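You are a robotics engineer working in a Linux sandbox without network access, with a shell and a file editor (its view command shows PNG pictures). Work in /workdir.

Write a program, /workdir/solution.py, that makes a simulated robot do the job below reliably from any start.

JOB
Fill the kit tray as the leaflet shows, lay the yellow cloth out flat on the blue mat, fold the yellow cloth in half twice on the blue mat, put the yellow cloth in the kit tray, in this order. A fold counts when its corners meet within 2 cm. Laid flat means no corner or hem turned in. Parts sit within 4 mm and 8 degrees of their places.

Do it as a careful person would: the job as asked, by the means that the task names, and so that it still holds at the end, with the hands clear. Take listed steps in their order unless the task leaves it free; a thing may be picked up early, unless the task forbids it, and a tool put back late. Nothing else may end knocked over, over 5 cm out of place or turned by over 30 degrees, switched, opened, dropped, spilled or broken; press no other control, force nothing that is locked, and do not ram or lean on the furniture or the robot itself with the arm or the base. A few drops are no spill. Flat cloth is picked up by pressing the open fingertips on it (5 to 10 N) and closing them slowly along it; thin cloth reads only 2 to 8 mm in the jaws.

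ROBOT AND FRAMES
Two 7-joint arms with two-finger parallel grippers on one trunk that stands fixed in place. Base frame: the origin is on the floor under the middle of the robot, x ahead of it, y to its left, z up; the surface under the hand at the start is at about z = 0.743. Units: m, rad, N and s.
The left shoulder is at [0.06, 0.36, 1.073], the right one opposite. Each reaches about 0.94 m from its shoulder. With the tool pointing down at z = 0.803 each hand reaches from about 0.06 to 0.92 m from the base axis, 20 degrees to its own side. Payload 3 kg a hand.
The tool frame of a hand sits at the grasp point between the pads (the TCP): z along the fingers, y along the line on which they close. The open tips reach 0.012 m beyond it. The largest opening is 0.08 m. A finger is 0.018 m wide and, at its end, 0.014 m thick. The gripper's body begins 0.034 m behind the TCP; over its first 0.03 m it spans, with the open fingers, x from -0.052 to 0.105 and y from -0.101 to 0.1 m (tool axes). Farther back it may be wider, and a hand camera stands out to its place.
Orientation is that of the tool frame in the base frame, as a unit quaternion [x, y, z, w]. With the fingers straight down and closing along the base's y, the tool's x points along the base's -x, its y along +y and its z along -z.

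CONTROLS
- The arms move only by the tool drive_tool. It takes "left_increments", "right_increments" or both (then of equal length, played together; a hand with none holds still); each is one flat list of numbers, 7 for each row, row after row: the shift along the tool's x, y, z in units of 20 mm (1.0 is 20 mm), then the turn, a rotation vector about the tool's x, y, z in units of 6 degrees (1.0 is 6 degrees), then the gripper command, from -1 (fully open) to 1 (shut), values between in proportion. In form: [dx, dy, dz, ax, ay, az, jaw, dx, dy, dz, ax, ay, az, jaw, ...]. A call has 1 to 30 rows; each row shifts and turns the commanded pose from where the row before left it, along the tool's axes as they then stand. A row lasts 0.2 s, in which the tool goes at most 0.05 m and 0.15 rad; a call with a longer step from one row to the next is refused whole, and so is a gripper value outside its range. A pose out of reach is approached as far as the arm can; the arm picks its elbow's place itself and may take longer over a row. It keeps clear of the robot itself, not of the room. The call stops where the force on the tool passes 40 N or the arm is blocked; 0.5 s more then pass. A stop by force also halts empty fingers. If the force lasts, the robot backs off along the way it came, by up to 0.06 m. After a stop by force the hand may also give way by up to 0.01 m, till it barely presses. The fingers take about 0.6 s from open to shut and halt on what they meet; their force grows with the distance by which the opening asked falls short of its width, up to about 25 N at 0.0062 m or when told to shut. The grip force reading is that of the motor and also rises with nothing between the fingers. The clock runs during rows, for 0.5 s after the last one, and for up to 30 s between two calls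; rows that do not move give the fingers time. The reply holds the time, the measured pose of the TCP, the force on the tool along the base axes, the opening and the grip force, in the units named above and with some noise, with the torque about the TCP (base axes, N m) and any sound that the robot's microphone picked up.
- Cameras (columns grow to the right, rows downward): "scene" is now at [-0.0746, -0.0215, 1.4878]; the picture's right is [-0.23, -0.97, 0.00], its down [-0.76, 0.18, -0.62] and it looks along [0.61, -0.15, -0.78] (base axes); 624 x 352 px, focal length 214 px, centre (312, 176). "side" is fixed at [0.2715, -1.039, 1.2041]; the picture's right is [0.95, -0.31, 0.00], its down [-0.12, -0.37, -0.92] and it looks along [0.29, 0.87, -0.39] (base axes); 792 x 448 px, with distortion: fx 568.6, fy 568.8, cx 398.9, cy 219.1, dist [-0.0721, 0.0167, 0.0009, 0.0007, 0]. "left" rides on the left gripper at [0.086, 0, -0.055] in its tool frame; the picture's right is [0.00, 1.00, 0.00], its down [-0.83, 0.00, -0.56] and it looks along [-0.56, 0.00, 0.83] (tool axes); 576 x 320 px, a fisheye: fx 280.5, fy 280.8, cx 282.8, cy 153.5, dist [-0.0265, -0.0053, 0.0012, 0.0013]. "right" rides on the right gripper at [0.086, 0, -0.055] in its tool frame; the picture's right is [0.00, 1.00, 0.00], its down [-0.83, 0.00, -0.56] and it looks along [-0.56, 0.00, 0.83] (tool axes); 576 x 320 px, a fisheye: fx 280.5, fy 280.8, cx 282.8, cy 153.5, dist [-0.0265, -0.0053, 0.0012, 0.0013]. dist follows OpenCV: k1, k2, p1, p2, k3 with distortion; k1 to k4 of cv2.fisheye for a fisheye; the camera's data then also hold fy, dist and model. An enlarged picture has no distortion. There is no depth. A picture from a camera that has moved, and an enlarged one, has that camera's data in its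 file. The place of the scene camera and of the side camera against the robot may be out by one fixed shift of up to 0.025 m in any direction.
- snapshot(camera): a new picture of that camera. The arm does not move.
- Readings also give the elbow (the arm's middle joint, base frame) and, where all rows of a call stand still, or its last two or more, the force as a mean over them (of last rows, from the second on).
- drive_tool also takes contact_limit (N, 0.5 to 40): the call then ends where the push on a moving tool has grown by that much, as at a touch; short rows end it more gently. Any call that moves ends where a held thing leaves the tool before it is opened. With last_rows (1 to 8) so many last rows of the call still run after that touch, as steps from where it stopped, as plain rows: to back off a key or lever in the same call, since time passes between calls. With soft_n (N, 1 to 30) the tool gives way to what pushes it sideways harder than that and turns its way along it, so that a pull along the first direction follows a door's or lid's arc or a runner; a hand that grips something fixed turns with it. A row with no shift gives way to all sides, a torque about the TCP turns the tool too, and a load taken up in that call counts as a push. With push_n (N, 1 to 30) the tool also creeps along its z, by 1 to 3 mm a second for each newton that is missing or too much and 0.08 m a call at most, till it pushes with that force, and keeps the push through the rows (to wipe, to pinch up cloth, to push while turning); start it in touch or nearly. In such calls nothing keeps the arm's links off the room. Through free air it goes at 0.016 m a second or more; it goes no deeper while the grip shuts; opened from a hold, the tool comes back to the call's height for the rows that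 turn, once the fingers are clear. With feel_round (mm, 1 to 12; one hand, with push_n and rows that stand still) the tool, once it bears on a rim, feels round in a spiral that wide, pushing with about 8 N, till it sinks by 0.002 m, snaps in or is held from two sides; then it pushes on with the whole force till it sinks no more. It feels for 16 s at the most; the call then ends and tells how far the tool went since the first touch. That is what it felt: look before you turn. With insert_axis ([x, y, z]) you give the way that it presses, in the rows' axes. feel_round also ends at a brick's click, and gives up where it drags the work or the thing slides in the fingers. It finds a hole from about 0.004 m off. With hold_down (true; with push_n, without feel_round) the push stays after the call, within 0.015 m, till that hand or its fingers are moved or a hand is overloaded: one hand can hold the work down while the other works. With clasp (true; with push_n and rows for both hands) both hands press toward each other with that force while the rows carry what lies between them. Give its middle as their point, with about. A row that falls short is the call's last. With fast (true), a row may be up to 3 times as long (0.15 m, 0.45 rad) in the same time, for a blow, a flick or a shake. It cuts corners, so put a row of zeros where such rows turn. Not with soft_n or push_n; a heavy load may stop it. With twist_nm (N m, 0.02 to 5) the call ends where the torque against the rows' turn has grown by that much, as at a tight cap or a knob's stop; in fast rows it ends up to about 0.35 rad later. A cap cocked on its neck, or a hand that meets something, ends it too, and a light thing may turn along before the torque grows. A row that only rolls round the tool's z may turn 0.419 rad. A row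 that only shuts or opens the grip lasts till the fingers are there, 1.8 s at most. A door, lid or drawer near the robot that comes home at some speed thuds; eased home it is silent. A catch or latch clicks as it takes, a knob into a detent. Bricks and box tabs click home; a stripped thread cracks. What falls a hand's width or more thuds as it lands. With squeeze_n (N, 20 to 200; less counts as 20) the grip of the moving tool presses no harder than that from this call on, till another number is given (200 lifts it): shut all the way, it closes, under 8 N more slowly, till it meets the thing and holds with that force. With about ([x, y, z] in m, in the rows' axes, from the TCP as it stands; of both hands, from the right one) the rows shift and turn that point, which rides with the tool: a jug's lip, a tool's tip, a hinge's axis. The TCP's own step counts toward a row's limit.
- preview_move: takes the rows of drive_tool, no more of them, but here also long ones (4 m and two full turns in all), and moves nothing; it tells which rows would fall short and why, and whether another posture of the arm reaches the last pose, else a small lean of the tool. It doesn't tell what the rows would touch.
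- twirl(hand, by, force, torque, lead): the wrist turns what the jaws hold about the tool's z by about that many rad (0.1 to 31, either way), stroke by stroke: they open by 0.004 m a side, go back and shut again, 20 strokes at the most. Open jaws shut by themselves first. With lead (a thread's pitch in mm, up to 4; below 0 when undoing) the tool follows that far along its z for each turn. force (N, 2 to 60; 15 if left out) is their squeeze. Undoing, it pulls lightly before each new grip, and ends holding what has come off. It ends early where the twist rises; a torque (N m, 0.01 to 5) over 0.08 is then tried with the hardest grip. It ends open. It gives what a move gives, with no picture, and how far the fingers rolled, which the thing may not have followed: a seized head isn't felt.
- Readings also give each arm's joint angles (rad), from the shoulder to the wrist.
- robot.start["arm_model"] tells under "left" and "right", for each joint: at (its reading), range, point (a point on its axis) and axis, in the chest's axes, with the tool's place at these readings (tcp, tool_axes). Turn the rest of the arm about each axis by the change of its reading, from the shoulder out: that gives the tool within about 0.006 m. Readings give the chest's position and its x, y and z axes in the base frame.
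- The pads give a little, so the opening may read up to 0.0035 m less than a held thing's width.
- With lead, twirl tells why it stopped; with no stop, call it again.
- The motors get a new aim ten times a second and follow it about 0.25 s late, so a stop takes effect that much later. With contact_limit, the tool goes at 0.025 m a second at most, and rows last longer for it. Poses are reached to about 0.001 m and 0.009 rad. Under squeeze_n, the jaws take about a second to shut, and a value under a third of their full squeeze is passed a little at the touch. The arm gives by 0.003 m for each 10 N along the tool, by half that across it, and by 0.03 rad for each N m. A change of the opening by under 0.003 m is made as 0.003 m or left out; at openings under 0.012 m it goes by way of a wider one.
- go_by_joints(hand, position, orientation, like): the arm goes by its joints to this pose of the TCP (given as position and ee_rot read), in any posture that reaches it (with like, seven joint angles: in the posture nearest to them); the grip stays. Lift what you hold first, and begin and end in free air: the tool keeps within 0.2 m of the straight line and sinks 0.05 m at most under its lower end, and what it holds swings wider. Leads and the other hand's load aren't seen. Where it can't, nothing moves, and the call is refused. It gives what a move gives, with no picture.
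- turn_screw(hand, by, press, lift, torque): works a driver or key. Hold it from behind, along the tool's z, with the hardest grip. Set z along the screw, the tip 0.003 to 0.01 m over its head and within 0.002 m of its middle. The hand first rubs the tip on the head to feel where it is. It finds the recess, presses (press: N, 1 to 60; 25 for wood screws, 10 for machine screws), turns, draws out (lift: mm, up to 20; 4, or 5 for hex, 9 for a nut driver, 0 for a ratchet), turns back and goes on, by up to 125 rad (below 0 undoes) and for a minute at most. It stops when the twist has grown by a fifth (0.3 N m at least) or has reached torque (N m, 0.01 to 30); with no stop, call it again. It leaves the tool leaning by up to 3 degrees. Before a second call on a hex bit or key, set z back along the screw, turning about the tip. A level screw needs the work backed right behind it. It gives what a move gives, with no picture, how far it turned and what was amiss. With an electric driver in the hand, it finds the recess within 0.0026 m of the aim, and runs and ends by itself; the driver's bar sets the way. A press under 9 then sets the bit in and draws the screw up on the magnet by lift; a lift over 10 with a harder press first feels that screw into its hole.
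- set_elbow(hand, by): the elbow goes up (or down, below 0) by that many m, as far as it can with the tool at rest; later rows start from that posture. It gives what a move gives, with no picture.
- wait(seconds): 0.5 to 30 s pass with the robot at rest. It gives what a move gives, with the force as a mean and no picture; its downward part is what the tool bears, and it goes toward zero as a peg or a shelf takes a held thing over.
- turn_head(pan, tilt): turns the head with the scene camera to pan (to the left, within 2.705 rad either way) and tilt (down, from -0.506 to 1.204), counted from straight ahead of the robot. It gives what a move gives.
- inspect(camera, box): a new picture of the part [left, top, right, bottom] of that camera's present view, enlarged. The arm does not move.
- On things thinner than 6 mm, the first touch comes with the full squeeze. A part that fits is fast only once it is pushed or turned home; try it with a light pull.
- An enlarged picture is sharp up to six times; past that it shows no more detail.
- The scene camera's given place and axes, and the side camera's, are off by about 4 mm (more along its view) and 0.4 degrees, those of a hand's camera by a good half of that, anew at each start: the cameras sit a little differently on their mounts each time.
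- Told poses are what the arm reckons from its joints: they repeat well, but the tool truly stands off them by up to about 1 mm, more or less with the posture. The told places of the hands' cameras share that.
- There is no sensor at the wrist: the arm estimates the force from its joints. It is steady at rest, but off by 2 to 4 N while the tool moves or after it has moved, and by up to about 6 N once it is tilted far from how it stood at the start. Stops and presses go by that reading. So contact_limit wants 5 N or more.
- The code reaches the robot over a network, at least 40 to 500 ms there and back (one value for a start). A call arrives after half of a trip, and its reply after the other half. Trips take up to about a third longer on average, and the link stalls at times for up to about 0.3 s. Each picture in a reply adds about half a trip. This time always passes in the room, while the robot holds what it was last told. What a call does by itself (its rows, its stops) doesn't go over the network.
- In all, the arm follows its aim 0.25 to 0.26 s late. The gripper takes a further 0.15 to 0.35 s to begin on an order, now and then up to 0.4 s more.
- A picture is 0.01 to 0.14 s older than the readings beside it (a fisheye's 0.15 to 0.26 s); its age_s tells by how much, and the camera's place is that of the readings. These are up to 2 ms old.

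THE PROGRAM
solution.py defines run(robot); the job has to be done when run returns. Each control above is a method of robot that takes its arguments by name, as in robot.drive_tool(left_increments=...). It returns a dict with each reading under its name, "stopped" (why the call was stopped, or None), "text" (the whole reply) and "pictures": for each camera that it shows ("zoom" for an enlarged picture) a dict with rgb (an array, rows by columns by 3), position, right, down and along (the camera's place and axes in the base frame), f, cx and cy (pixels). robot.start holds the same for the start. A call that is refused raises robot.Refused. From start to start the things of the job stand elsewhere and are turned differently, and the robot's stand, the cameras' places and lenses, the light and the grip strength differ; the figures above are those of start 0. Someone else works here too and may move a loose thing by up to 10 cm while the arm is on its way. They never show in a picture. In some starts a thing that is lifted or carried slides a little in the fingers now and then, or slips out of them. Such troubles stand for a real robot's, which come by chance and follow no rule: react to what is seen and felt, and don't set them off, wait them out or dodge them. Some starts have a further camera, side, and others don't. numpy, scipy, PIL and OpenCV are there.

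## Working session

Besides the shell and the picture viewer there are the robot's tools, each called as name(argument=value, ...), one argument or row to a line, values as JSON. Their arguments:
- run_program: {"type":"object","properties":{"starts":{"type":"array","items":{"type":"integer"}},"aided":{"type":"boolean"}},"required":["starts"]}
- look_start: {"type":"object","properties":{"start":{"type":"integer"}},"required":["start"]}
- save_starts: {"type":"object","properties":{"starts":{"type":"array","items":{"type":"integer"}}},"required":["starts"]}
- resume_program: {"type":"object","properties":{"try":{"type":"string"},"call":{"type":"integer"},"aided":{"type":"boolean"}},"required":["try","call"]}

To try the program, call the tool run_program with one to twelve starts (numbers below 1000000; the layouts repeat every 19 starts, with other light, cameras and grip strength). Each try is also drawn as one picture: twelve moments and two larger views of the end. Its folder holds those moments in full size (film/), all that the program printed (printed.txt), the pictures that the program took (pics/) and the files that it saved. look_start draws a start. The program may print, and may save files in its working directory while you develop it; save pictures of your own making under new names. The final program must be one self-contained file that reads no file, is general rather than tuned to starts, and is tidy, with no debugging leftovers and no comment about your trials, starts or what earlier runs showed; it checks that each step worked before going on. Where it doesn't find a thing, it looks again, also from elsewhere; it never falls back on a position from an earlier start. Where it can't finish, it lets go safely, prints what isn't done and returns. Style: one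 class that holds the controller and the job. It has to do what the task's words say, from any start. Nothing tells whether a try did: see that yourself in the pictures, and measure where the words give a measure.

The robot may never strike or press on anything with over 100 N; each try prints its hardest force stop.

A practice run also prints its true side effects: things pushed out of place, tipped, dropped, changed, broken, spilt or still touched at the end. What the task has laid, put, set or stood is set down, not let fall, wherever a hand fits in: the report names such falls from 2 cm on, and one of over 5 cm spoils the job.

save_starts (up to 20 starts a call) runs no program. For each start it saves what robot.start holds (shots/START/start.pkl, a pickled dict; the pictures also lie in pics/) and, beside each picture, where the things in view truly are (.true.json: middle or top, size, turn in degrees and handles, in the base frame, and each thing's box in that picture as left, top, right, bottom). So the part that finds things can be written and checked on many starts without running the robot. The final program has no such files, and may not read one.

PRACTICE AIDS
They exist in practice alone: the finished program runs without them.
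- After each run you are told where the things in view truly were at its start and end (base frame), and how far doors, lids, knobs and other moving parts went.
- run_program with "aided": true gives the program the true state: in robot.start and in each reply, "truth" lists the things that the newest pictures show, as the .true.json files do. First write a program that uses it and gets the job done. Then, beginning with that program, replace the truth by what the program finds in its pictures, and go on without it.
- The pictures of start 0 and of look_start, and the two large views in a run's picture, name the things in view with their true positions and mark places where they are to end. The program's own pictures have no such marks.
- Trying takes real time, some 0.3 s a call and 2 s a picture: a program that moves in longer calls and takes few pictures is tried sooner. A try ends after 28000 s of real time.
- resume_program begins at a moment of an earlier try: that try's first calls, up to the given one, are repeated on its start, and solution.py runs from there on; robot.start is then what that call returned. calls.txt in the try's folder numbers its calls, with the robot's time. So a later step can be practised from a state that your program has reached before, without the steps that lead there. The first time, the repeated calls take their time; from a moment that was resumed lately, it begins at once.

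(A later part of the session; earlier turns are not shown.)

```bash
cd /workdir; cat dev/job.py
```

```text
"""Fills the kit tray, lays the cloth flat, folds it twice and puts it in the tray."""
import cv2
import numpy as np
from scipy.spatial.transform import Rotation

HANDS = ('left', 'right')
SHOULDER = {'left': np.array([0.06, 0.36]), 'right': np.array([0.06, -0.36])}
EASY_YAW = {'left': -65, 'right': 50}
CAMERA_PLACE = np.array([0.086, 0.0, -0.055])
CAMERA_AXIS = np.array([-0.56, 0.0, 0.83])
CLOSE_BOX = (173, 43, 393, 263)
CLOTH_BOX = (110, 0, 456, 250)
CLOSE = 0.19
STRAIGHT_DOWN = -34
TIPS = 0.012

TABLE, MAT, TRAY_FLOOR, RACK, RIM, POST = 0.740, 0.743, 0.744, 0.762, 0.780, 0.778
FUSES = ('yellow', 'blue', 'red', 'green')
TAPE = 'purple'
PARTS = FUSES + (TAPE,)
MAT_SIDES, TRAY_SIDES = (0.42, 0.40), (0.308, 0.228)
CARRY, CARRY_STEP = 0.797, 0.025
SIDE = 0.30
CLOTH_TOP = MAT + 0.002
TOUCH = 0.7565
SWING = ((0.14, 1), (0.55, 1), (0.96, 1), (0.65, 0.79), (0.38, 0.38), (0.14, 0.12), (0.07, 0.08), (0, 0.06), (0, 0.03), (0, 0))
TRAIL = ((0, 0.42), (0.12, 0.385), (0.24, 0.32), (0.35, 0.23), (0.44, 0.125), (0.51, 0.04), (0.56, 0.018))
UNROLL = ((3, 0.05), (2, 0.05), (1.6, 0.3), (1.1, 0.6), (0.3, 0.55), (0.3, 0.1))
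BITE, PLEAT, LAYER = 0.039, 0.046, 0.0012
STROKE = ((0.005, 0), (0.02, 0.005), (0.032, 0.002))
DRAPE = ((0.18, 0.165), (0.18, 0.138), (0.11, 0.103), (0.05, 0.058), (0.015, 0.023), (0, 0.008))
OVER_RIM = ((0.19, 0.06), (0.04, 0.06), (0, 0.012))
STRIP_TURN = -30
CLOTH_PLACE = -0.04
RELAY = np.array([-0.1, 0.08])
FUSE_RADIUS, FUSE_HEIGHT, FUSE_GRIP = 0.011, 0.050, 0.034
TAPE_RADIUS, TAPE_HEIGHT, TAPE_GRIP = 0.028, 0.019, 0.020

# hue, half range of the hue, least saturation; in pictures balanced on the table top
COLOURS = {'yellow': (45, 15, 0.54), 'red': (3, 16, 0.42), 'green': (128, 36, 0.30),
           'blue': (219, 22, 0.22), 'purple': (280, 28, 0.28)}
TABLE_COLOUR = np.array([1.0, 0.883, 0.68])


class Job:
    """The controller of both arms, the picture analysis and the steps of the job."""

    def __init__(self, robot):
        self.robot = robot
        self.state = dict(robot.start)
        self.aim, self.opening = {}, {}
        for hand in HANDS:
            self.settle(hand, True)
            self.opening[hand] = self.width(hand) if self.width(hand) > 0.012 else 0.0
        self.gain = {hand: np.ones(3) for hand in HANDS}
        self.camera_shift = {hand: np.zeros(3) for hand in HANDS}
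        self.mat = self.tray = self.tray_turn = None
        self.seats, self.parts, self.last_seen, self.mistaken, self.seated = {}, {}, {}, {}, []
        self.balanced, self.calibrated = dict.fromkeys(HANDS, False), dict.fromkeys(HANDS, False)

    # ------------------------------------------------------------------ geometry

    @staticmethod
    def unit(v):
        return v / np.maximum(np.linalg.norm(v, axis=-1, keepdims=True), 1e-9)

    @staticmethod
    def heading(angle):
        return np.array([np.cos(np.radians(angle)), np.sin(np.radians(angle))])

    @staticmethod
    def angle(v):
        return float(np.degrees(np.arctan2(v[1], v[0])))

    @staticmethod
    def nearest(angle, wanted, period=180):
        """The angle, changed by whole periods, that lies nearest to the wanted one."""
        return wanted + (angle - wanted + period / 2) % period - period / 2

    @staticmethod
    def tool(yaw, pitch=0.0, roll=0.0):
        """Fingers down; the camera faces against yaw, pitch leans the wrist that way, roll lifts the finger at yaw + 90."""
        return Rotation.from_euler('ZYX', [yaw, -pitch, roll], degrees=True) * Rotation.from_quat([0, 1, 0, 0])

    # ------------------------------------------------------------------ controller

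    def call(self, name, **arguments):
        reply = getattr(self.robot, name)(**arguments)
        self.state.update(reply)
        return reply

    def position(self, hand):
        return np.array(self.state[hand + '_position'])

    def width(self, hand):
        return self.state[hand + '_gripper_width']

    def settle(self, hand, turned):
        """Takes the measured place as the commanded one, and the measured turn too if it has left the aim."""
        turn = Rotation.from_quat(self.state[hand + '_ee_rot'])
        if not turned and (turn * self.aim[hand][2].inv()).magnitude() < 0.025:
            self.aim[hand] = (self.position(hand), *self.aim[hand][1:])
            return
        yaw, pitch, roll = (turn * self.tool(0).inv()).as_euler('ZYX', degrees=True)
        self.aim[hand] = (self.position(hand), (self.nearest(yaw, EASY_YAW[hand], 360), -pitch, roll), turn)

    def move(self, *legs, step=0.04, rest=0, **options):
        """Drives through the legs and tells whether the hands arrived.

        A leg gives each hand a dict with some of at, yaw, pitch, roll and jaws, and may set its step or rows.
        """
        hands = [hand for hand in HANDS if any(hand in leg for leg in legs)]
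        now = {h: np.r_[self.aim[h][0], self.aim[h][1], self.opening[h]] for h in hands}
        path = {hand: [] for hand in hands}
        for leg in legs:
            goal, rows = {}, 1
            for hand in hands:
                wish, old = leg.get(hand, {}), now[hand]
                goal[hand] = new = np.r_[wish.get('at', old[:3]), [
                    wish.get(name, value) for name, value in zip(('yaw', 'pitch', 'roll', 'jaws'), old[3:])]]
                rows = max(rows, np.linalg.norm(new[:3] - old[:3]) / leg.get('step', step),
                           np.linalg.norm(new[3:6] - old[3:6]) / 8.0)
            rows = leg.get('rows', int(np.ceil(rows - 1e-6)))
            for hand in hands:
                path[hand] += list(np.linspace(now[hand], goal[hand], rows + 1)[1:])
            now = goal
        for hand in hands:
            path[hand] += [now[hand]] * rest
        for first in range(0, len(path[hands[0]]), 30):
            rows = {hand + '_increments': self.increments(hand, path[hand][first:first + 30]) for hand in hands}
            reply = self.call('drive_tool', **rows, **options)
            stopped = reply['stopped'] or ''
            off = {hand: np.linalg.norm(self.position(hand) - self.aim[hand][0]) for hand in hands}
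            for hand in hands:
                if stopped or off[hand] > 0.0012:
                    self.settle(hand, 'now the measured one' in stopped)
            if stopped or max(off.values()) > 0.012 and 'push_n' not in options:
                return False
        return True

    def reach(self, hand, **wish):
        """Moves one hand through free air and takes out what it is then still off."""
        self.move({hand: wish})
        for _ in range(2):
            off = np.linalg.norm(self.position(hand) - wish['at'])
            if off > 0.0007 and not self.state['stopped']:
                self.settle(hand, False)
                self.move({hand: wish})
        return np.linalg.norm(self.position(hand) - wish['at']) < 0.003

    def increments(self, hand, poses):
        rows = []
        for pose in poses:
            at, _, turn = self.aim[hand]
            new = self.tool(*pose[3:6])
            rows += [*turn.inv().apply(pose[:3] - at) / 0.02, *(turn.inv() * new).as_rotvec() / np.radians(6),
                     np.clip(1 - pose[6] / 0.04, -1, 1)]
            self.aim[hand], self.opening[hand] = (pose[:3], tuple(pose[3:6]), new), pose[6]
        return [float(value) for value in rows]

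    def raised(self, hand, z):
        """A leg's entry that takes the hand straight up to z, if it is lower."""
        at = self.aim[hand][0]
        return dict(at=[at[0], at[1], max(at[2], z)])

    def travel(self, hand, wish):
        """Takes the hand up and through free air by its joints, which also gives the arm its usual posture."""
        if self.aim[hand][0][2] < 0.89 or self.opening[hand] != wish.get('jaws', self.opening[hand]):
            self.move({hand: dict(self.raised(hand, 0.9), jaws=wish.get('jaws', self.opening[hand]))}, step=0.05)
        way = np.radians(self.angle(np.subtract(wish['at'][:2], SHOULDER[hand])))
        inward = 1 if hand == 'right' else -1
        like = [inward * way, 0, 0, 2.2, 0, 0.8, inward * (way - np.radians(wish['yaw']))]
        try:
            self.call('go_by_joints', hand=hand, position=[float(value) for value in wish['at']],
                      orientation=self.tool(wish['yaw'], wish['pitch']).as_quat().tolist(), like=np.array(like).tolist())
        except self.robot.Refused:
            self.move({hand: wish}, step=0.05, rest=2)
        else:
            self.settle(hand, True)

    def aside(self, hand):
        """A leg's entry for the place where a hand waits, out of the other one's way."""
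        if hand == 'left':
            return dict(at=[0.48, 0.44, 1.12], yaw=0, pitch=0, roll=0)
        return dict(at=[0.45, -0.45, 1.08], yaw=0, pitch=0, roll=0)

    # ------------------------------------------------------------------ pictures

    def picture(self, hand, box=None):
        if box is None:
            picture = dict(self.call('snapshot', camera=hand)['pictures'][hand])
        else:
            picture = dict(self.call('inspect', camera=hand, box=list(box))['pictures']['zoom'])
        picture['position'] = picture['position'] + self.aim[hand][2].apply(self.camera_shift[hand])
        picture['rgb'] = np.float32(picture['rgb'] * self.gain[hand])
        return picture

    def viewpoint(self, point, distance, yaw, pitch):
        """A leg's entry that has the hand's camera look at the point."""
        at = np.asarray(point) - self.tool(yaw, pitch).apply(CAMERA_PLACE + distance * CAMERA_AXIS)
        return dict(at=at, yaw=yaw, pitch=pitch, roll=0)

    def balance(self, hand, picture):
        """Sets the camera's colour gains so that the table top has its usual colour."""
        hue, saturation, value = cv2.split(cv2.cvtColor(picture['rgb'], cv2.COLOR_RGB2HSV))
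        table = (hue > 18) & (hue < 58) & (saturation > 0.15) & (saturation < 0.52) & (value > 45)
        if table.mean() > 0.03:
            gain = 150 * TABLE_COLOUR / np.median(picture['rgb'][table], axis=0)
            self.gain[hand] = self.gain[hand] * gain
            picture['rgb'] = np.float32(picture['rgb'] * gain)
            self.balanced[hand] = True

    @staticmethod
    def project(picture, points):
        ray = np.asarray(points, float) - picture['position']
        x, y, z = ray @ picture['right'], ray @ picture['down'], ray @ picture['along']
        if picture.get('model') == 'fisheye':
            radius = np.hypot(x, y) + 1e-9
            angle = np.arctan2(radius, z)
            scale = angle * (1 + sum(k * angle ** (2 * i + 2) for i, k in enumerate(picture['dist']))) / radius
        else:
            scale = 1 / np.maximum(z, 1e-6)
        return np.stack([picture['cx'] + picture['f'] * x * scale,
                         picture['cy'] + picture.get('fy', picture['f']) * y * scale], -1)

    @staticmethod
    def grid(centre, half, cell):
        """The x and y of the cells of a square map."""
        steps = np.arange(-round(half / cell), round(half / cell) + 1) * cell
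        return np.stack(np.meshgrid(centre[0] + steps, centre[1] + steps, indexing='ij'), -1)

    def plan(self, picture, grid, z, layer=None):
        """The picture, or a layer made of it, as a map of the level plane at z."""
        pixels = np.float32(self.project(picture, np.dstack([grid, np.full(grid.shape[:2], z)])))
        return cv2.remap(picture['rgb'] if layer is None else layer, pixels - 0.5, None, cv2.INTER_LINEAR)

    @staticmethod
    def tint(rgb, colour):
        """From 0 to 1 for each pixel: how well it has the colour."""
        hue, saturation, value = cv2.split(cv2.cvtColor(cv2.GaussianBlur(rgb, (0, 0), 0.7), cv2.COLOR_RGB2HSV))
        if colour == 'grey':
            return np.clip((0.30 - saturation) / 0.14, 0, 1) * np.clip((value - 70) / 30, 0, 1)
        middle, spread, least = COLOURS[colour]
        off = np.abs((hue - middle + 180) % 360 - 180)
        return (np.clip(2.5 - 2 * off / spread, 0, 1) * np.clip(0.5 + (saturation - least) / 0.16, 0, 1)
                * np.clip((value - 15) / 20, 0, 1))

    @staticmethod
    def ring_mean(layer, cell, inner, outer):
        """The mean of the map over a ring round each cell."""
        n = int(outer / cell) + 1
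        radius = np.hypot(*np.mgrid[-n:n + 1, -n:n + 1])
        kernel = np.clip(outer / cell + 0.5 - radius, 0, 1)
        if inner:
            kernel *= np.clip(radius - inner / cell + 0.5, 0, 1)
        return cv2.filter2D(layer, -1, np.float32(kernel / kernel.sum()))

    @staticmethod
    def peak(score, grid):
        """The place and the height of the map's highest peak."""
        i, j = np.unravel_index(np.argmax(score), score.shape)
        near = np.s_[max(i - 4, 0):i + 5, max(j - 4, 0):j + 5]
        weight = np.clip(score[near] - (score[i, j] - 0.08), 0, None)
        return np.tensordot(weight, grid[near], 2) / weight.sum(), float(score[i, j])

    # ------------------------------------------------------------------ finding things

    def rectangle(self, picture, colour, z, sides):
        """The middle and the turn of the rectangle of this colour and size (along x, along y), or None."""
        grid = self.grid(picture['position'], 0.7, 0.002)
        mask = np.uint8(self.plan(picture, grid, z, self.tint(picture['rgb'], colour)) > 0.4)
        mask = cv2.morphologyEx(mask, cv2.MORPH_CLOSE, np.ones((3, 3), np.uint8))
        for contour in cv2.findContours(mask, cv2.RETR_EXTERNAL, cv2.CHAIN_APPROX_NONE)[0]:
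            if cv2.contourArea(contour) * 0.002 ** 2 > 0.5 * sides[0] * sides[1]:
                middle, size, turn = cv2.minAreaRect(np.float32(grid[contour[:, 0, 1], contour[:, 0, 0]]))
                if np.abs(np.sort(size) - np.sort(sides)).max() < 0.03:
                    return np.array(middle), self.nearest(turn, 0, 90)
        return None

    def fuse_score(self, picture, colour, grid, floor):
        """How well a fuse of this colour, standing on the floor at each cell, fits the picture."""
        cell = grid[1, 0, 0] - grid[0, 0, 0]
        tint = self.tint(picture['rgb'], colour)
        levels = [self.plan(picture, grid, floor + height, tint) for height in (0.020, 0.028, 0.036)]
        body = np.min([self.ring_mean(level, cell, 0.005, 0.009) for level in levels], axis=0)
        around = self.ring_mean(levels[1], cell, 0.02, 0.026)
        grey = self.plan(picture, grid, floor + FUSE_HEIGHT, self.tint(picture['rgb'], 'grey'))
        top = self.plan(picture, grid, floor + FUSE_HEIGHT, tint)
        tip = self.ring_mean(grey * (1 - top), cell, 0, 0.004) - 0.5 * self.ring_mean(grey, cell, 0.006, 0.009)
        return body * (0.45 * (1 - around) + 0.8 * np.clip(tip, 0, 1))

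    def lying_fuse(self, picture, colour, grid, floor, free=True):
        """The middle, the score and the tip's direction of the best fit of a fuse that lies on its side."""
        cell = grid[1, 0, 0] - grid[0, 0, 0]
        vivid = self.tint(picture['rgb'], colour) * np.clip(np.ptp(picture['rgb'], axis=2) / 90, 0, 1.2)
        vivid, grey = (self.plan(picture, grid, floor + FUSE_RADIUS, layer)
< truncated lines 297-353 >
        view = dict(self.viewpoint(point, CLOSE, yaw, pitch), **jaws)
        legs = [{hand: self.raised(hand, 0.85)}]
        if abs(yaw - self.aim[hand][1][0]) > 45 and min(pitch, self.aim[hand][1][1]) < -10:
            legs += [{hand: dict(pitch=0)}, {hand: dict(view, pitch=0)}]
        self.move(*legs, {hand: view}, rest=2)
        return self.picture(hand, CLOSE_BOX)

    def find_rectangle(self, colour, z, sides, spots):
        """Looks from above one spot after the other till the whole rectangle is seen."""
        for spot in spots:
            for _ in range(2):
                picture = self.overview('right', spot)
                found = self.rectangle(picture, colour, z, sides)
                if found is not None and np.linalg.norm(found[0] - spot) < 0.12:
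                    return found
                grid = self.grid(spot, 0.45, 0.005)
                share = self.ring_mean(self.plan(picture, grid, z, self.tint(picture['rgb'], colour)), 0.005, 0, 0.15)
                middle, score = self.peak(share, grid)
                if score < 0.4:
                    break
                spot = middle if found is None else found[0]
        raise LookupError(f'nothing {colour} of {sides[0]} by {sides[1]} m is to be seen')

    def find_mat(self):
        spots = [(0.58, -0.07), (0.45, -0.2), (0.65, 0.05)]
        if self.mat is not None:
            spots.insert(0, self.mat)
        self.mat, _ = self.find_rectangle('blue', MAT, MAT_SIDES, np.array(spots))

    def find_tray(self):
        first = self.mat + [0, -0.35] if self.tray is None else self.tray
        spots = np.array([first, (0.55, -0.4), (0.45, -0.55), (0.6, -0.25)])
        tray, turn = self.find_rectangle('red', RIM, TRAY_SIDES, spots)
        if self.seats and (np.linalg.norm(tray - self.tray) > 0.006 or abs(turn - self.tray_turn) > 2):
            axes = np.stack([self.heading(turn - self.tray_turn), self.heading(turn - self.tray_turn + 90)])
            self.seats = {colour: tray + (seat - self.tray) @ axes for colour, seat in self.seats.items()}
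        self.tray, self.tray_turn = tray, turn

    def calibrate(self, hand, point, score, yaw):
        """Corrects the camera's place by what it sees of one thing from two opposite sides."""
        seen = []
        for side in (yaw - 180, yaw):
            picture = self.close_look(hand, point, side, STRAIGHT_DOWN)
            grid = self.grid(point, 0.02, 0.0005)
            seen.append(self.peak(score(picture, grid), grid))
        error = (seen[1][0] - seen[0][0]) / 2
        if min(seen[0][1], seen[1][1]) > 0.3 and np.linalg.norm(error) < 0.008 and abs(self.aim[hand][1][0] - yaw) < 5:
            self.camera_shift[hand] = self.camera_shift[hand] - self.aim[hand][2].inv().apply([*error, 0])
            self.calibrated[hand] = True

    def find_seats(self):
        """Finds the tray, and in it the four rings and the post."""
        for _ in range(3):
            self.find_tray()
            picture = self.picture('right', (143, 33, 423, 313))
            grid = self.grid(self.tray, 0.17, 0.001)
            found = {c: self.peak(self.seat_score(picture, c, grid), grid) for c in PARTS}
            self.seats.update({c: spot for c, (spot, score) in found.items() if score > 0.3})
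            if len(self.seats) == len(PARTS):
                break
        else:
            raise LookupError('the rings and the post of the tray are not to be seen')
        if not self.calibrated['right']:
            self.calibrate('right', [*self.seats['yellow'], RACK],
                           lambda picture, grid: self.seat_score(picture, 'yellow', grid), 90)

    def find_parts(self, hand, spot, wanted):
        """Notes the loose parts, and the cloth, that are seen from above the spot."""
        picture = self.overview(hand, spot, (123, 0, 443, 300))
        grid = self.grid(spot, 0.3, 0.001)
        coarse = grid[::5, ::5]
        self.cloth_cells = coarse[self.plan(picture, coarse, 0.76, self.tint(picture['rgb'], 'yellow')) > 0.5]
        for colour in PARTS[len(self.seated):]:
            free = np.ones(grid.shape[:2], bool)
            for place in [*self.seats.values(), *self.mistaken.get(colour, [])]:
                free &= np.linalg.norm(grid - place, axis=-1) > 0.02
            place, score = self.peak(self.part_score(picture, colour, grid, TABLE + 0.001) * free, grid)
            if score < 0.55 and colour == wanted != TAPE:
                middle, fit, _ = self.lying_fuse(picture, colour, grid[::2, ::2], TABLE, free[::2, ::2])
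                if fit > score:
                    place, score = middle, fit
            if score > (0.35 if colour == wanted else 0.55):
                self.parts[colour] = place

    def floor(self, spot):
        """The height of what a thing at this spot stands on."""
        if np.all(np.abs(spot - self.tray) < np.array(TRAY_SIDES) / 2):
            return TRAY_FLOOR
        return MAT if np.all(np.abs(spot - self.mat) < np.array(MAT_SIDES) / 2) else TABLE

    # ------------------------------------------------------------------ the kit

    def use(self, hand):
        """Takes the other hand out of the way."""
        other = HANDS[hand == 'left']
        if np.linalg.norm(self.aim[other][0] - self.aside(other)['at']) > 0.02:
            self.travel(other, self.aside(other))

    def fill_tray(self):
        self.find_seats()
        for colour in PARTS:
            if not any(self.advance(colour) for _ in range(16)):
                raise LookupError(f'the {colour} part could not be put in its place')
            self.seated.append(colour)

    def advance(self, colour):
        """Takes the part one step toward its seat, and tells whether it now sits there."""
        if not self.search(colour):
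            self.mistaken.clear()
            return False
        hand = 'right' if np.linalg.norm(self.parts[colour] - SHOULDER['right']) < 0.74 else 'left'
        self.use(hand)
        spot, direction = self.locate(hand, colour)
        if spot is None:
            return False
        if direction is not None:
            if hand == 'right' and np.linalg.norm(spot - self.mat - RELAY) < 0.08 and 55 < direction < 125:
                self.stand_up(colour, spot, direction)
            else:
                self.lay_ready(hand, colour, spot, direction)
        elif self.pick(hand, colour, spot):
            if hand == 'right':
                return self.insert(colour) and self.is_seated(colour)
            self.set_down(hand, colour, TAPE_GRIP if colour == TAPE else FUSE_GRIP)
        return False

    def search(self, colour):
        """Looks for a part where it was last, then over the whole table."""
        spots = [self.mat + offset for offset in ((-0.08, 0.36), (0, 0), (0, -0.35), (0.1, 0.45), (-0.18, 0.2))]
        if colour in self.last_seen:
            spots.insert(0, self.last_seen[colour])
        for spot in spots:
            if colour not in self.parts:
                spot = np.clip(spot, [0.35, -0.55], [0.7, self.mat[1] + 0.5])
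                hand = 'left' if spot[1] > self.mat[1] + 0.15 else 'right'
                self.use(hand)
                self.find_parts(hand, spot, colour)
        return colour in self.parts

    def free_yaw(self, hand, colour):
        """The turn of the hand that keeps the open fingers farthest from the part's neighbours."""
        spot = self.parts[colour]
        others = [place for c, place in self.parts.items() if c not in (colour, TAPE)]
        cloth = self.cloth_cells[np.linalg.norm(self.cloth_cells - spot, axis=1) > 0.018]
        best = self.angle(spot - SHOULDER[hand]) + (0 if hand == 'left' else 20)

        def room(yaw):
            fingers = spot + np.outer([-0.045, -0.03, 0.03, 0.045], self.heading(yaw + 90))
            gaps = [np.linalg.norm(fingers - place, axis=1).min() - FUSE_RADIUS for place in others]
            if len(cloth):
                gaps.append(np.linalg.norm(fingers[:, None] - cloth, axis=2).min() + 0.005)
            if self.floor(spot) == TRAY_FLOOR:
                gaps.append((np.array(TRAY_SIDES) / 2 - np.abs(fingers - self.tray)).min())
            return min(gaps + [0.035]) - 1e-5 * abs(yaw - best)

        return max(best + np.arange(-90, 90, 10), key=room)

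    def locate(self, hand, colour):
        """Looks at the part from just above: its place or None, and for a fallen fuse its tip's direction."""
        yaw = self.free_yaw(hand, colour)
        spot = self.last_seen[colour] = self.parts.pop(colour)
        for _ in range(3):
            floor = self.floor(spot)
            height = TAPE_HEIGHT if colour == TAPE else FUSE_HEIGHT
            picture = self.close_look(hand, [*spot, floor + height], yaw, 0, jaws=0.08)
            grid = self.grid(spot, 0.06, 0.0005)
            seen, score = self.peak(self.part_score(picture, colour, grid, floor), grid)
            if score < 0.85 and colour != TAPE:
                picture = self.close_look(hand, [*spot, floor + 0.03], yaw, self.steepest(hand, spot, 0.64, 0.8))
                middle, fit, direction = self.lying_fuse(picture, colour, self.grid(spot, 0.06, 0.001), floor)
                seen, score = self.peak(self.part_score(picture, colour, grid, floor), grid)
                if fit > max(score, 0.5):
                    return middle, direction
            if score < 0.45:
                break
            if np.linalg.norm(seen - spot) < 0.015:
                return seen, None
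            spot = seen
        self.mistaken.setdefault(colour, []).append(spot)
        return None, None

    def holds(self, hand, colour):
        """Whether the part is in the jaws; if not, the place is noted for the search."""
        diameter = 2 * (TAPE_RADIUS if colour == TAPE else FUSE_RADIUS)
        if self.opening[hand] == 0 and diameter - 0.006 < self.width(hand) < diameter + 0.004:
            return True
        self.last_seen[colour] = self.position(hand)[:2]
        self.mistaken.clear()
        return False

    def let_go(self, hand, jaws):
        self.move({hand: dict(jaws=jaws)}, rest=1)
        self.move({hand: self.raised(hand, 0.86)}, step=0.02)

    def take(self, hand, colour, at, **pose):
        """Comes down on a part, grips it and lifts it."""
        jaws = 0.08 if colour == TAPE else 0.044
        if (self.reach(hand, at=np.add(at, [0, 0, 0.042]), jaws=jaws, **pose)
                and self.move({hand: dict(at=at)}, step=0.005, contact_limit=9)):
            self.move({hand: dict(jaws=0.0)}, rest=2)
        if self.holds(hand, colour):
            self.move({hand: self.raised(hand, at[2] + CARRY - TABLE)}, step=0.02)
        if self.holds(hand, colour):
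            return True
        self.let_go(hand, jaws)
        return False

    def pick(self, hand, colour, spot):
        return self.take(hand, colour, [*spot, self.floor(spot) + (TAPE_GRIP if colour == TAPE else FUSE_GRIP)], pitch=0)

    def set_down(self, hand, colour, grip, **pose):
        """Puts the held part on the mat, where both hands can take it."""
        spots = [self.mat + RELAY + offset for offset in ((0, 0), (0, -0.07), (0.06, -0.03))]
        spot = max(spots, key=lambda s: min([0.09] + [np.linalg.norm(s - p) for p in self.parts.values()]))
        self.move({hand: dict(at=[*spot, CARRY + grip], **pose)}, step=CARRY_STEP)
        if self.holds(hand, colour):
            self.move({hand: dict(at=[*spot, MAT + grip + 0.02])})
            self.move({hand: dict(at=[*spot, MAT + grip - 0.003])}, step=0.003, contact_limit=6)
            self.parts[colour] = spot
        self.let_go(hand, 0.08 if colour == TAPE else 0.044)

    def lay_ready(self, hand, colour, middle, direction):
        """Lays a fallen fuse on the mat with its tip to the left, ready to be stood up."""
        turn = self.nearest(90 - direction, 0, 360)
        yaw = self.nearest(direction, EASY_YAW[hand] - turn / 2)
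        if self.take(hand, colour, [*middle, self.floor(middle) + 0.015], yaw=yaw, pitch=0):
            self.set_down(hand, colour, 0.015, yaw=yaw + turn)

    def stand_up(self, colour, middle, direction):
        """Grips a fallen fuse with the hand leaning over its tip, and leans the hand the other way."""
        if self.take('right', colour, [*middle + 0.009 * self.heading(direction), MAT + 0.017], yaw=direction, pitch=-42):
            self.set_down('right', colour, 0.037, pitch=35)

    def insert(self, colour):
        """Carries the held part to the rack and puts it in its ring or over the post."""
        hand, tape = 'right', colour == TAPE
        grip = TAPE_GRIP if tape else FUSE_GRIP
        self.move({hand: dict(at=[*self.mat + [0, -0.1], CARRY + grip], yaw=90)}, step=CARRY_STEP)
        for _ in range(3):
            if not self.holds(hand, colour):
                return False
            seat = self.seats[colour]
            picture = self.close_look(hand, [*seat + [0, 0.02], POST if tape else RACK], 90, STRAIGHT_DOWN)
            if not self.holds(hand, colour):
                return False
            grid = self.grid(seat, 0.015, 0.0005)
            seat, score = self.peak(self.seat_score(picture, colour, grid), grid)
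            if score < 0.3:
                self.set_down(hand, colour, grip)
                self.find_seats()
                return False
            self.seats[colour] = seat
            self.move({hand: dict(at=[*seat, RACK + grip + 0.04], pitch=0)})
            if not self.holds(hand, colour):
                return False
            if self.lower_tape(seat) if tape else self.lower_fuse(seat):
                self.let_go(hand, 0.066 if tape else 0.032)
                self.last_seen[colour] = seat
                return True
            self.move({hand: self.raised(hand, 0.84)}, step=0.02)
        self.set_down(hand, colour, grip)
        return False

    def lower_fuse(self, seat):
        hand, home = 'right', TRAY_FLOOR + FUSE_GRIP
        self.reach(hand, at=[*seat, home + 0.035])
        self.move({hand: dict(at=[*seat, home - 0.002])}, step=0.003, contact_limit=6)
        if self.position(hand)[2] > home + 0.011:
            self.move({hand: {}, 'rows': 10}, push_n=9, feel_round=5)
        return self.position(hand)[2] < home + 0.012

    def lower_tape(self, seat):
        hand, lowest = 'right', RIM + TIPS + 0.0015
        self.reach(hand, at=[*seat, lowest + 0.02])
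        self.move({hand: dict(at=[*seat, lowest])}, step=0.003, contact_limit=6)
        return self.position(hand)[2] < lowest + 0.002

    def is_seated(self, colour):
        floor, height = (RACK, TAPE_HEIGHT) if colour == TAPE else (TRAY_FLOOR, FUSE_HEIGHT)
        seat = self.seats[colour]
        picture = self.close_look('right', [*seat, floor + height], 0, 0, jaws=0.08)
        grid = self.grid(seat, 0.03, 0.0005)
        spot, score = self.peak(self.part_score(picture, colour, grid, floor), grid)
        return score > 0.35 and np.linalg.norm(spot - seat) < 0.009
```

```bash
cd /workdir; cat dev/top.py; cat dev/z.py; cat dev/chook.py; cat dev/fx.py; cat dev/mkr.sh dev/mk.sh dev/res.sh dev/ev.sh
```

```text
    # ------------------------------------------------------------------ the whole job

    def check_kit(self):
        """Makes sure that the parts still sit in their places."""
        self.use('right')
        self.find_tray()
        self.seated = [colour for colour in PARTS if self.is_seated(colour)]
        if len(self.seated) < len(PARTS):
            raise LookupError('not all parts sit in their places any more')

    def retire(self):
        """Sets down what the hands still hold and takes them clear."""
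        for hand in HANDS:
            at = self.aim[hand][0]
            if self.holds_cloth(hand):
                self.move({hand: dict(at=[at[0], at[1], min(at[2], 0.775)])}, step=0.005, contact_limit=6)
                self.let_go(hand, 0.08)
        self.part()
        for hand in HANDS:
            self.use(hand)

    def work(self):
        steps = {'fill the tray': self.fill_tray, 'lay out, fold and stow the cloth': self.pack_cloth,
                 'check the tray': self.check_kit}
        try:
            self.use('right')
            self.find_mat()
            for name in list(steps):
                steps[name]()
                del steps[name]
        except (LookupError, self.robot.Refused) as trouble:
            print(f'Not done: {"; ".join(steps)} ({trouble}).')
        try:
            self.retire()
        except self.robot.Refused as trouble:
            print(f'Not done: take the hands clear ({trouble}).')


def run(robot):
    Job(robot).work()
def raw(J,tag):
    pic=J.picture('right'); im=np.ascontiguousarray(np.uint8(np.clip(pic['rgb'],0,255))[...,::-1]); t=truth(J,'yellow cloth')
    if t:
        for k in t['own_corners']: q=tuple(int(v) for v in np.clip(J.project(pic,k),-999,9999)); cv2.circle(im,q,4,(0,0,255),1)
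    cv2.putText(im,f"{tag} {J.width('right')}",(5,24),0,0.8,(0,0,255),2); J.ns+=1; cv2.imwrite(f's{J.ns:02d}.png',im)
    pickle.dump(dict(truth=t,tag=tag,at=J.position('right'),pic={**pic,'rgb':np.uint8(np.clip(pic['rgb'],0,255))}),open(f'r{J.ns:02d}.pkl','wb')); return pic
def zfold(J,o,turn,cells=2,over=0.015):
    nr,fr,fl,nl=J.square(o,turn)[0]; a=J.angle(fl+nl-fr-nr); d=J.heading(a); mid=(fl+nl)/2; D=cells*0.01875; L=0.3-D
    J.bite({'right':(mid-(D+0.0015)*d,a-90,min(D+0.0145,0.08))},-d,14,1.5); raw(J,'shut'); _dbg(J,'shut')
    R=lambda p,z,**k:{'right':dict(at=[*p,TOUCH+z],**k)}
    J.secure(['right'],0.0055); J.move({'right':dict(J.raised('right',TOUCH+0.01),roll=0)},step=0.004); here=J.aim['right'][0][:2]; _dbg(J,'lifted')
    Y=J.heading(90); base=np.array([J.mat[0]-0.03,J.mat[1]-0.15])
    J.move(R(here-0.06*d,0.14),R(here-0.1*d,L+0.02),R(base+0.38*Y,L+0.03,yaw=0),step=0.03,rest=2); _dbg(J,'hang')
    J.move(*[R(base+y*Y,z*L) for y,z in((0.35,1.04),(0.26,0.82),(0.18,0.56),(0.08,0.38),(0,0.33))],rest=1); _dbg(J,'back'); raw(J,'back')
    k=own(J); k=k[np.argsort(k[:,2])[:2],:2]; E=k.mean(0); print('RES free corners',np.round(k*1000).tolist())
    pic=J.picture('right'); o=J.outline(pic,J.mat); pts=o[o[:,1]>E[1]-0.04]; (c,s,t)=cv2.minAreaRect(np.float32(pts)); t=J.nearest(t,0,90); d=J.heading(t+90); n=J.heading(t)
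    E=(pts@d).max()*d+((pts@n).max()+(pts@n).min())/2*n; print('RES end',E,t,s); top=0.15-D
    J.move(*[R(E-(0.15-top*np.cos(np.radians(b)))*d,top*np.sin(np.radians(b))*0.95,yaw=t) for b in(110,80,50,30)],step=0.02,rest=1); _dbg(J,'over'); raw(J,'over')
    J.move(R(E-(D-over)*d,0.035),R(E-(D-over)*d,0.025),R(E-D*d,0.008),step=0.01,rest=1); _dbg(J,'down'); raw(J,'down')
    J.land(['right'],d,3); sidecam(J,'free',[*E-0.075*d,0.75],0.14); o=look(J,'f2'); _isf(J,o,2); print('RES f2',gaps(J)); show(J,'f2')
    return o

Job.nv=0; Job.tag=''
def spread(t):
    k=np.array(t['own_corners'])[:,:2]; D=np.linalg.norm(k[:,None]-k[None],axis=2)
    return [round(D[i,j]*1000) for i,j in((0,1),(2,3),(1,2),(0,3),(0,2),(1,3))]
_outline=Job.outline
def outline(self,pic,centre,*a,**k):
    r=_outline(self,pic,centre,*a,**k); t=truth(self,'yellow cloth'); c=self.mat+[0,0.04] if abs(centre[1]-self.mat[1])<0.2 else centre
    self.dc=c; g=self.grid(c,0.27,0.001); im=np.ascontiguousarray(np.uint8(np.clip(self.plan(pic,g,CLOTH_TOP),0,255))[::-1,::-1,::-1])
    if t:
        for i,kk in enumerate(t['own_corners']): q=px(self,kk); cv2.circle(im,q,4,(0,0,255),1); cv2.putText(im,str(i),(q[0]+6,q[1]),0,0.9,(0,0,255),2)
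    area=0 if r is None else cv2.contourArea(np.float32(r))/0.09
    self.nv+=1; cv2.putText(im,f"{self.nv} {self.tag} {area:.2f}",(5,32),0,1.1,(255,255,255),2); self.im=im; cv2.imwrite(f'v{self.nv:02d}.png',im)
    print(f'VIEW {self.nv} {self.tag} c={self.ncall} area {area:.3f}',t and (t['lies_open'],spread(t),t['top_z']),'j3',self.state['left_joint angles'][2],self.state['right_joint angles'][2])
    pickle.dump(dict(outline=r,truth=t,mat=self.mat,pic={**pic,'rgb':np.uint8(np.clip(pic['rgb'],0,255))}),open(f'o{self.nv:02d}.pkl','wb'))
    return r
Job.outline=outline
def px(J,k): return (int((J.dc[1]+0.27-k[1])*1000),int((J.dc[0]+0.27-k[0])*1000))
_pinch=Job.pinch
def pinch(self,grips,*a,**k):
    if self.nv:
        for h,(p,yaw,jaws) in grips.items(): d=self.heading(yaw+90)*jaws/2; cv2.line(self.im,px(self,p-d),px(self,p+d),(0,255,0),3)
        cv2.imwrite(f'v{self.nv:02d}.png',self.im)
    r=_pinch(self,grips,*a,**k); print('pinch ->',r,[self.width(h) for h in grips]); return r
Job.pinch=pinch
def clear_parts(J):
    P=[truth(J,c+(' tape' if c==TAPE else ' service')) for c in PARTS]
    J.use('right'); J.find_mat(); J.tray=J.mat+[-0.03,-0.345]; J.tray_turn=0; J.seats={'yellow':J.tray+[0.11,-0.0145]}
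    J.calibrate('right',[*J.seats['yellow'],RACK],lambda p,g:J.seat_score(p,'yellow',g),90); J.use('left')
    J.cloth_cells=np.zeros((0,2)); J.parts={c:np.array(t['centre'][:2]) for c,t in zip(PARTS,P) if t}
    for i,c in enumerate(list(J.parts)):
        p=J.parts[c]; yaw=J.free_yaw('left',c); del J.parts[c]; z=0.76 if c==TAPE else 0.774; q=np.array([max(J.mat[0]-0.17,0.36)+0.06*i,J.mat[1]+0.68])
        L=lambda p,z,**k:{'left':dict(at=[*p,z],**k)}
        J.move(L(p,0.86,yaw=yaw,pitch=0,jaws=0.08 if c==TAPE else 0.044),dict(L(p,z),step=0.03),{'left':dict(jaws=0)},step=0.05,rest=2)
        J.move(L(p,0.85),L(np.maximum(p,[0.36,-1]),0.85),L(q,0.85,yaw=-90),L(q,z+0.006),{'left':dict(jaws=0.08)},L(q,0.87),step=0.05)
    print('STATE',dict(mat=J.mat.tolist(),shift=J.camera_shift['right'].tolist(),gain=J.gain['right'].tolist()))
def restore(J,st):
    J.mat=np.array(st['mat']); J.tray=J.mat+[-0.03,-0.345]; J.tray_turn=0; J.camera_shift['right']=np.array(st['shift']); J.gain['right']=np.array(st['gain']); J.balanced['right']=True
    if 'tray' in st: J.tray=np.array(st['tray']); J.tray_turn=st['turn']; J.seats={k:np.array(v) for k,v in st['seats'].items()}

def look(J,tag):
    J.use('right'); J.tag=tag; o=J.see_cloth(); J.tag=''; return o
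def area(o): return cv2.contourArea(np.float32(o))/0.09

def find(J):
    o=look(J,'T1')
    if o is None or o[:,1].mean()>J.mat[1]+0.17:
        c=J.mat+[0.1,0.3] if o is None else o.mean(0); J.use('left'); o=J.see_cloth('left',c-J.mat)
    return o
def state(run):
    import ast
    return ast.literal_eval([l for l in open(f'/workdir/runs/{run}/log.txt') if 'STATE' in l][0].split('STATE')[1].strip())
Job.ns=0
def closeup(J,p,tag,yaw=0,pitch=-10):
    pic=J.close_look('right',[*p,0.745],yaw,pitch,jaws=0.08); im=np.ascontiguousarray(np.uint8(np.clip(pic['rgb'],0,255))[...,::-1]); t=truth(J,'yellow cloth')
    if t:
        for i,k in enumerate(t['own_corners']): q=tuple(int(v) for v in J.project(pic,k)); cv2.circle(im,q,5,(0,0,255),1)
    h,w=im.shape[:2]; s=min(h,w)//3; im=cv2.resize(im[h//2-s:h//2+s,w//2-s:w//2+s],(300,300)); cv2.putText(im,tag,(5,25),0,0.8,(255,255,255),2); J.ns+=1; cv2.imwrite(f's{J.ns:02d}.png',im)
def own(J):
    J.call('snapshot',camera='scene'); t=truth(J,'yellow cloth'); return np.array(t['own_corners'])
Job.debug=lambda J,tag:None
def sidecam(J,tag,p,half=0.2,cam='scene'):
    sc=dict(J.call('snapshot',camera=cam)['pictures'][cam]); H,W=sc['rgb'].shape[:2]
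    p=np.array(p,float); u=J.project(sc,p); r=half/np.linalg.norm(p-sc['position'])*sc['f']
    box=[int(np.clip(v,0,m)) for v,m in zip([u[0]-r,u[1]-r,u[0]+r,u[1]+r],[W,H,W,H])]
    im=np.ascontiguousarray(J.call('inspect',camera=cam,box=box)['pictures']['zoom']['rgb'][...,::-1]); t=truth(J,'yellow cloth')
    h,w=im.shape[:2]; s=min(h,w)//2; im=cv2.resize(im[h//2-s:h//2+s,w//2-s:w//2+s],(400,400))
    cv2.putText(im,tag,(10,24),0,0.8,(0,0,255),2); J.ns+=1; cv2.imwrite(f's{J.ns:02d}.png',im); print(tag,J.position('left'),J.position('right'),t and t['own_corners'])

for _n in ('unroll','smooth','turn_over','unfold'):
    def _w(self,o,*a,_f0=getattr(Job,_n),_n=_n):
        r=_f0(self,o,*a); self.tag=_n[:2]+(str(a[0]) if a else ''); return r
    setattr(Job,_n,_w)
def gaps(J):
    k=np.array(truth(J,'yellow cloth')['own_corners'])[:,:2]; D=np.linalg.norm(k[:,None]-k[None],axis=2)
    return sorted(int(D[i,j]*1000) for i in range(4) for j in range(i))
def show(J,tag,k0=None):
    k=own(J); print('RES',tag,' | '.join('%d %d z%d'%(*(1000*(k[i,:2]-(0 if k0 is None else k0[i,:2]))),1000*(k[i,2]-.744)) for i in range(4))); return k
def prof(J,tag,hands=HANDS,box=(208,170,358,300)):
    ims=[]
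    for h in hands:
        pic=J.call('inspect',camera=h,box=list(box))['pictures']['zoom']; im=np.ascontiguousarray(pic['rgb'][...,::-1]); t=truth(J,'yellow cloth')
        if t:
            for k in t['own_corners']: q=tuple(int(v) for v in np.clip(J.project(pic,k),-999,9999)); cv2.circle(im,q,5,(0,0,255),2)
        im=cv2.resize(im,(460,int(460*im.shape[0]/im.shape[1])),interpolation=cv2.INTER_AREA); ims.append(im[:,::-1] if h=="left" else im)
    im=np.ascontiguousarray(np.vstack([i[40:40+460//len(ims)] if len(ims)>1 else i for i in ims])); cv2.putText(im,tag,(5,24),0,0.8,(0,0,255),2); J.ns+=1; cv2.imwrite(f's{J.ns:02d}.png',im)
def cpic(J,p,tag,yaw=0):
    pic=J.close_look('right',[*p,0.748],yaw,J.steepest('right',p,0.64,0.8),jaws=0.08); t=truth(J,'yellow cloth'); J.nc=getattr(J,'nc',0)+1
    pickle.dump(dict(truth=t,tag=tag,p=p,view=J.nv,pic={**pic,'rgb':np.uint8(np.clip(pic['rgb'],0,255))}),open(f'c{J.nc:02d}.pkl','wb'))
def _dbg(J,tag):
    k=own(J); hs=[h for h in HANDS if J.opening[h]==0 and J.aim[h][0][2]<1.0]; m=np.mean([J.position(h)[:2] for h in hs or HANDS],0)
    print('DBG',tag,[J.width(h) for h in hs],' | '.join('%d %d z%d'%(*(1000*(q[:2]-m)),1000*(q[2]-.744)) for q in k))
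Job.debug=_dbg
_bi=Job.bite
def bite(J,grips,*a):
    r=_bi(J,grips,*a); print('pinch ->',r,[J.width(h) for h in grips]); return r
Job.bite=bite
_isf=Job.is_folded
def is_folded(J,o,n):
    r=_isf(J,o,n); g=gaps(J); g=g[:2] if n==1 else g[-1:]; print(f'RES f{n}','T' if r else 'F',g,'c',J.ncall)
    if max(g)<90 and CLOSEUPS:
        P=J.square(o,STRIP_TURN if n<3 else -80)[0]
        for p in P[:2 if n==1 else 1]: cpic(J,p,f'f{n}')
    return max(g)<=30
Job.is_folded=is_folded
_lf=Job.lay_flat
def lay_flat(J):
    o=_lf(J); t=truth(J,'yellow cloth'); print('RES flat',t['lies_open'],min(spread(t)[:4]),min(spread(t)[4:]),'t',int(J.state['time']),'c',J.ncall); return o
Job.lay_flat=lay_flat
CLOSEUPS=False
cd /workdir/dev; cat job.py cloth.py top.py hook.py chook.py fx.py $1.py > /workdir/solution.py; echo "ST=$(grep -h STATE /workdir/runs/$2/log.txt | sed 's/.*STATE//')" >> /workdir/solution.py; python3 -m py_compile /workdir/solution.py
cd /workdir/dev; cat job.py cloth.py top.py hook.py chook.py fx.py $1.py > /workdir/solution.py; python3 -m py_compile /workdir/solution.py
cd /workdir; r=$(ls runs | tail -1); echo $r; grep -E "RES|DBG|hems|Error|line |SHORT|left the|passed its|blocked|jam|pinch ->|folded|missing" runs/$r/log.txt | cut -c1-200
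python3 - $r ${1:-310} ${2:-6} <<'PY'
import sys,glob,cv2,os,numpy as np
run,w,per=sys.argv[1],int(sys.argv[2]),int(sys.argv[3]); fs=sorted(glob.glob(f'/workdir/runs/{run}/v[0-9]*.png'))+sorted(glob.glob(f'/workdir/runs/{run}/s[0-9]*.png'))
ims=[cv2.imread(f) for f in fs]; ims=[cv2.resize(i,(w,int(w*i.shape[0]/i.shape[1])),interpolation=cv2.INTER_AREA) for i in ims]
H=max(i.shape[0] for i in ims); ims=[np.pad(i,((0,H-i.shape[0]+4),(0,2),(0,0))) for i in ims]; ims+=[np.zeros_like(ims[0])]*(-len(ims)%per)
cv2.imwrite('/workdir/dev/m.png',np.vstack([np.hstack(ims[i:i+per]) for i in range(0,len(ims),per)]))
PY
cd /workdir; for d in $(ls -d runs/$1_start* | sort -t t -k3 -n); do echo "${d##*start}: $(grep -E 'Not done|length|SHORT|pinch ->|left the|passed its|blocked|Error|apart|^ *RES|^end|^ *(unroll|smooth|fetch|turn_over|unfold) arr' $d/log.txt | sed -E 's/.*length (0\.[0-9]{3}).*/L\1/; s/.*apart 0\.([0-9]{1,3})[0-9]* 0\.([0-9]{1,3})[0-9]* (.).*/A\1-\2\3/; s/.*pinch -> T.*/p/; s/.*pinch -> F[a-z]* (.*)/pF\1/; s/.*SHORT.*/SHORT/; s/.*left the tool.*/LOST/; s/.*passed its.*/FORCE/; s/.*blocked.*/BLOCK/; s/^ *RES//; s/^ *(unroll|fetch|smooth|turn_over|unfold|fold) arr[^)]*\) ?(-?[0-9]?).*/\1\2/' | tr '\n' ' ')"; done
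```

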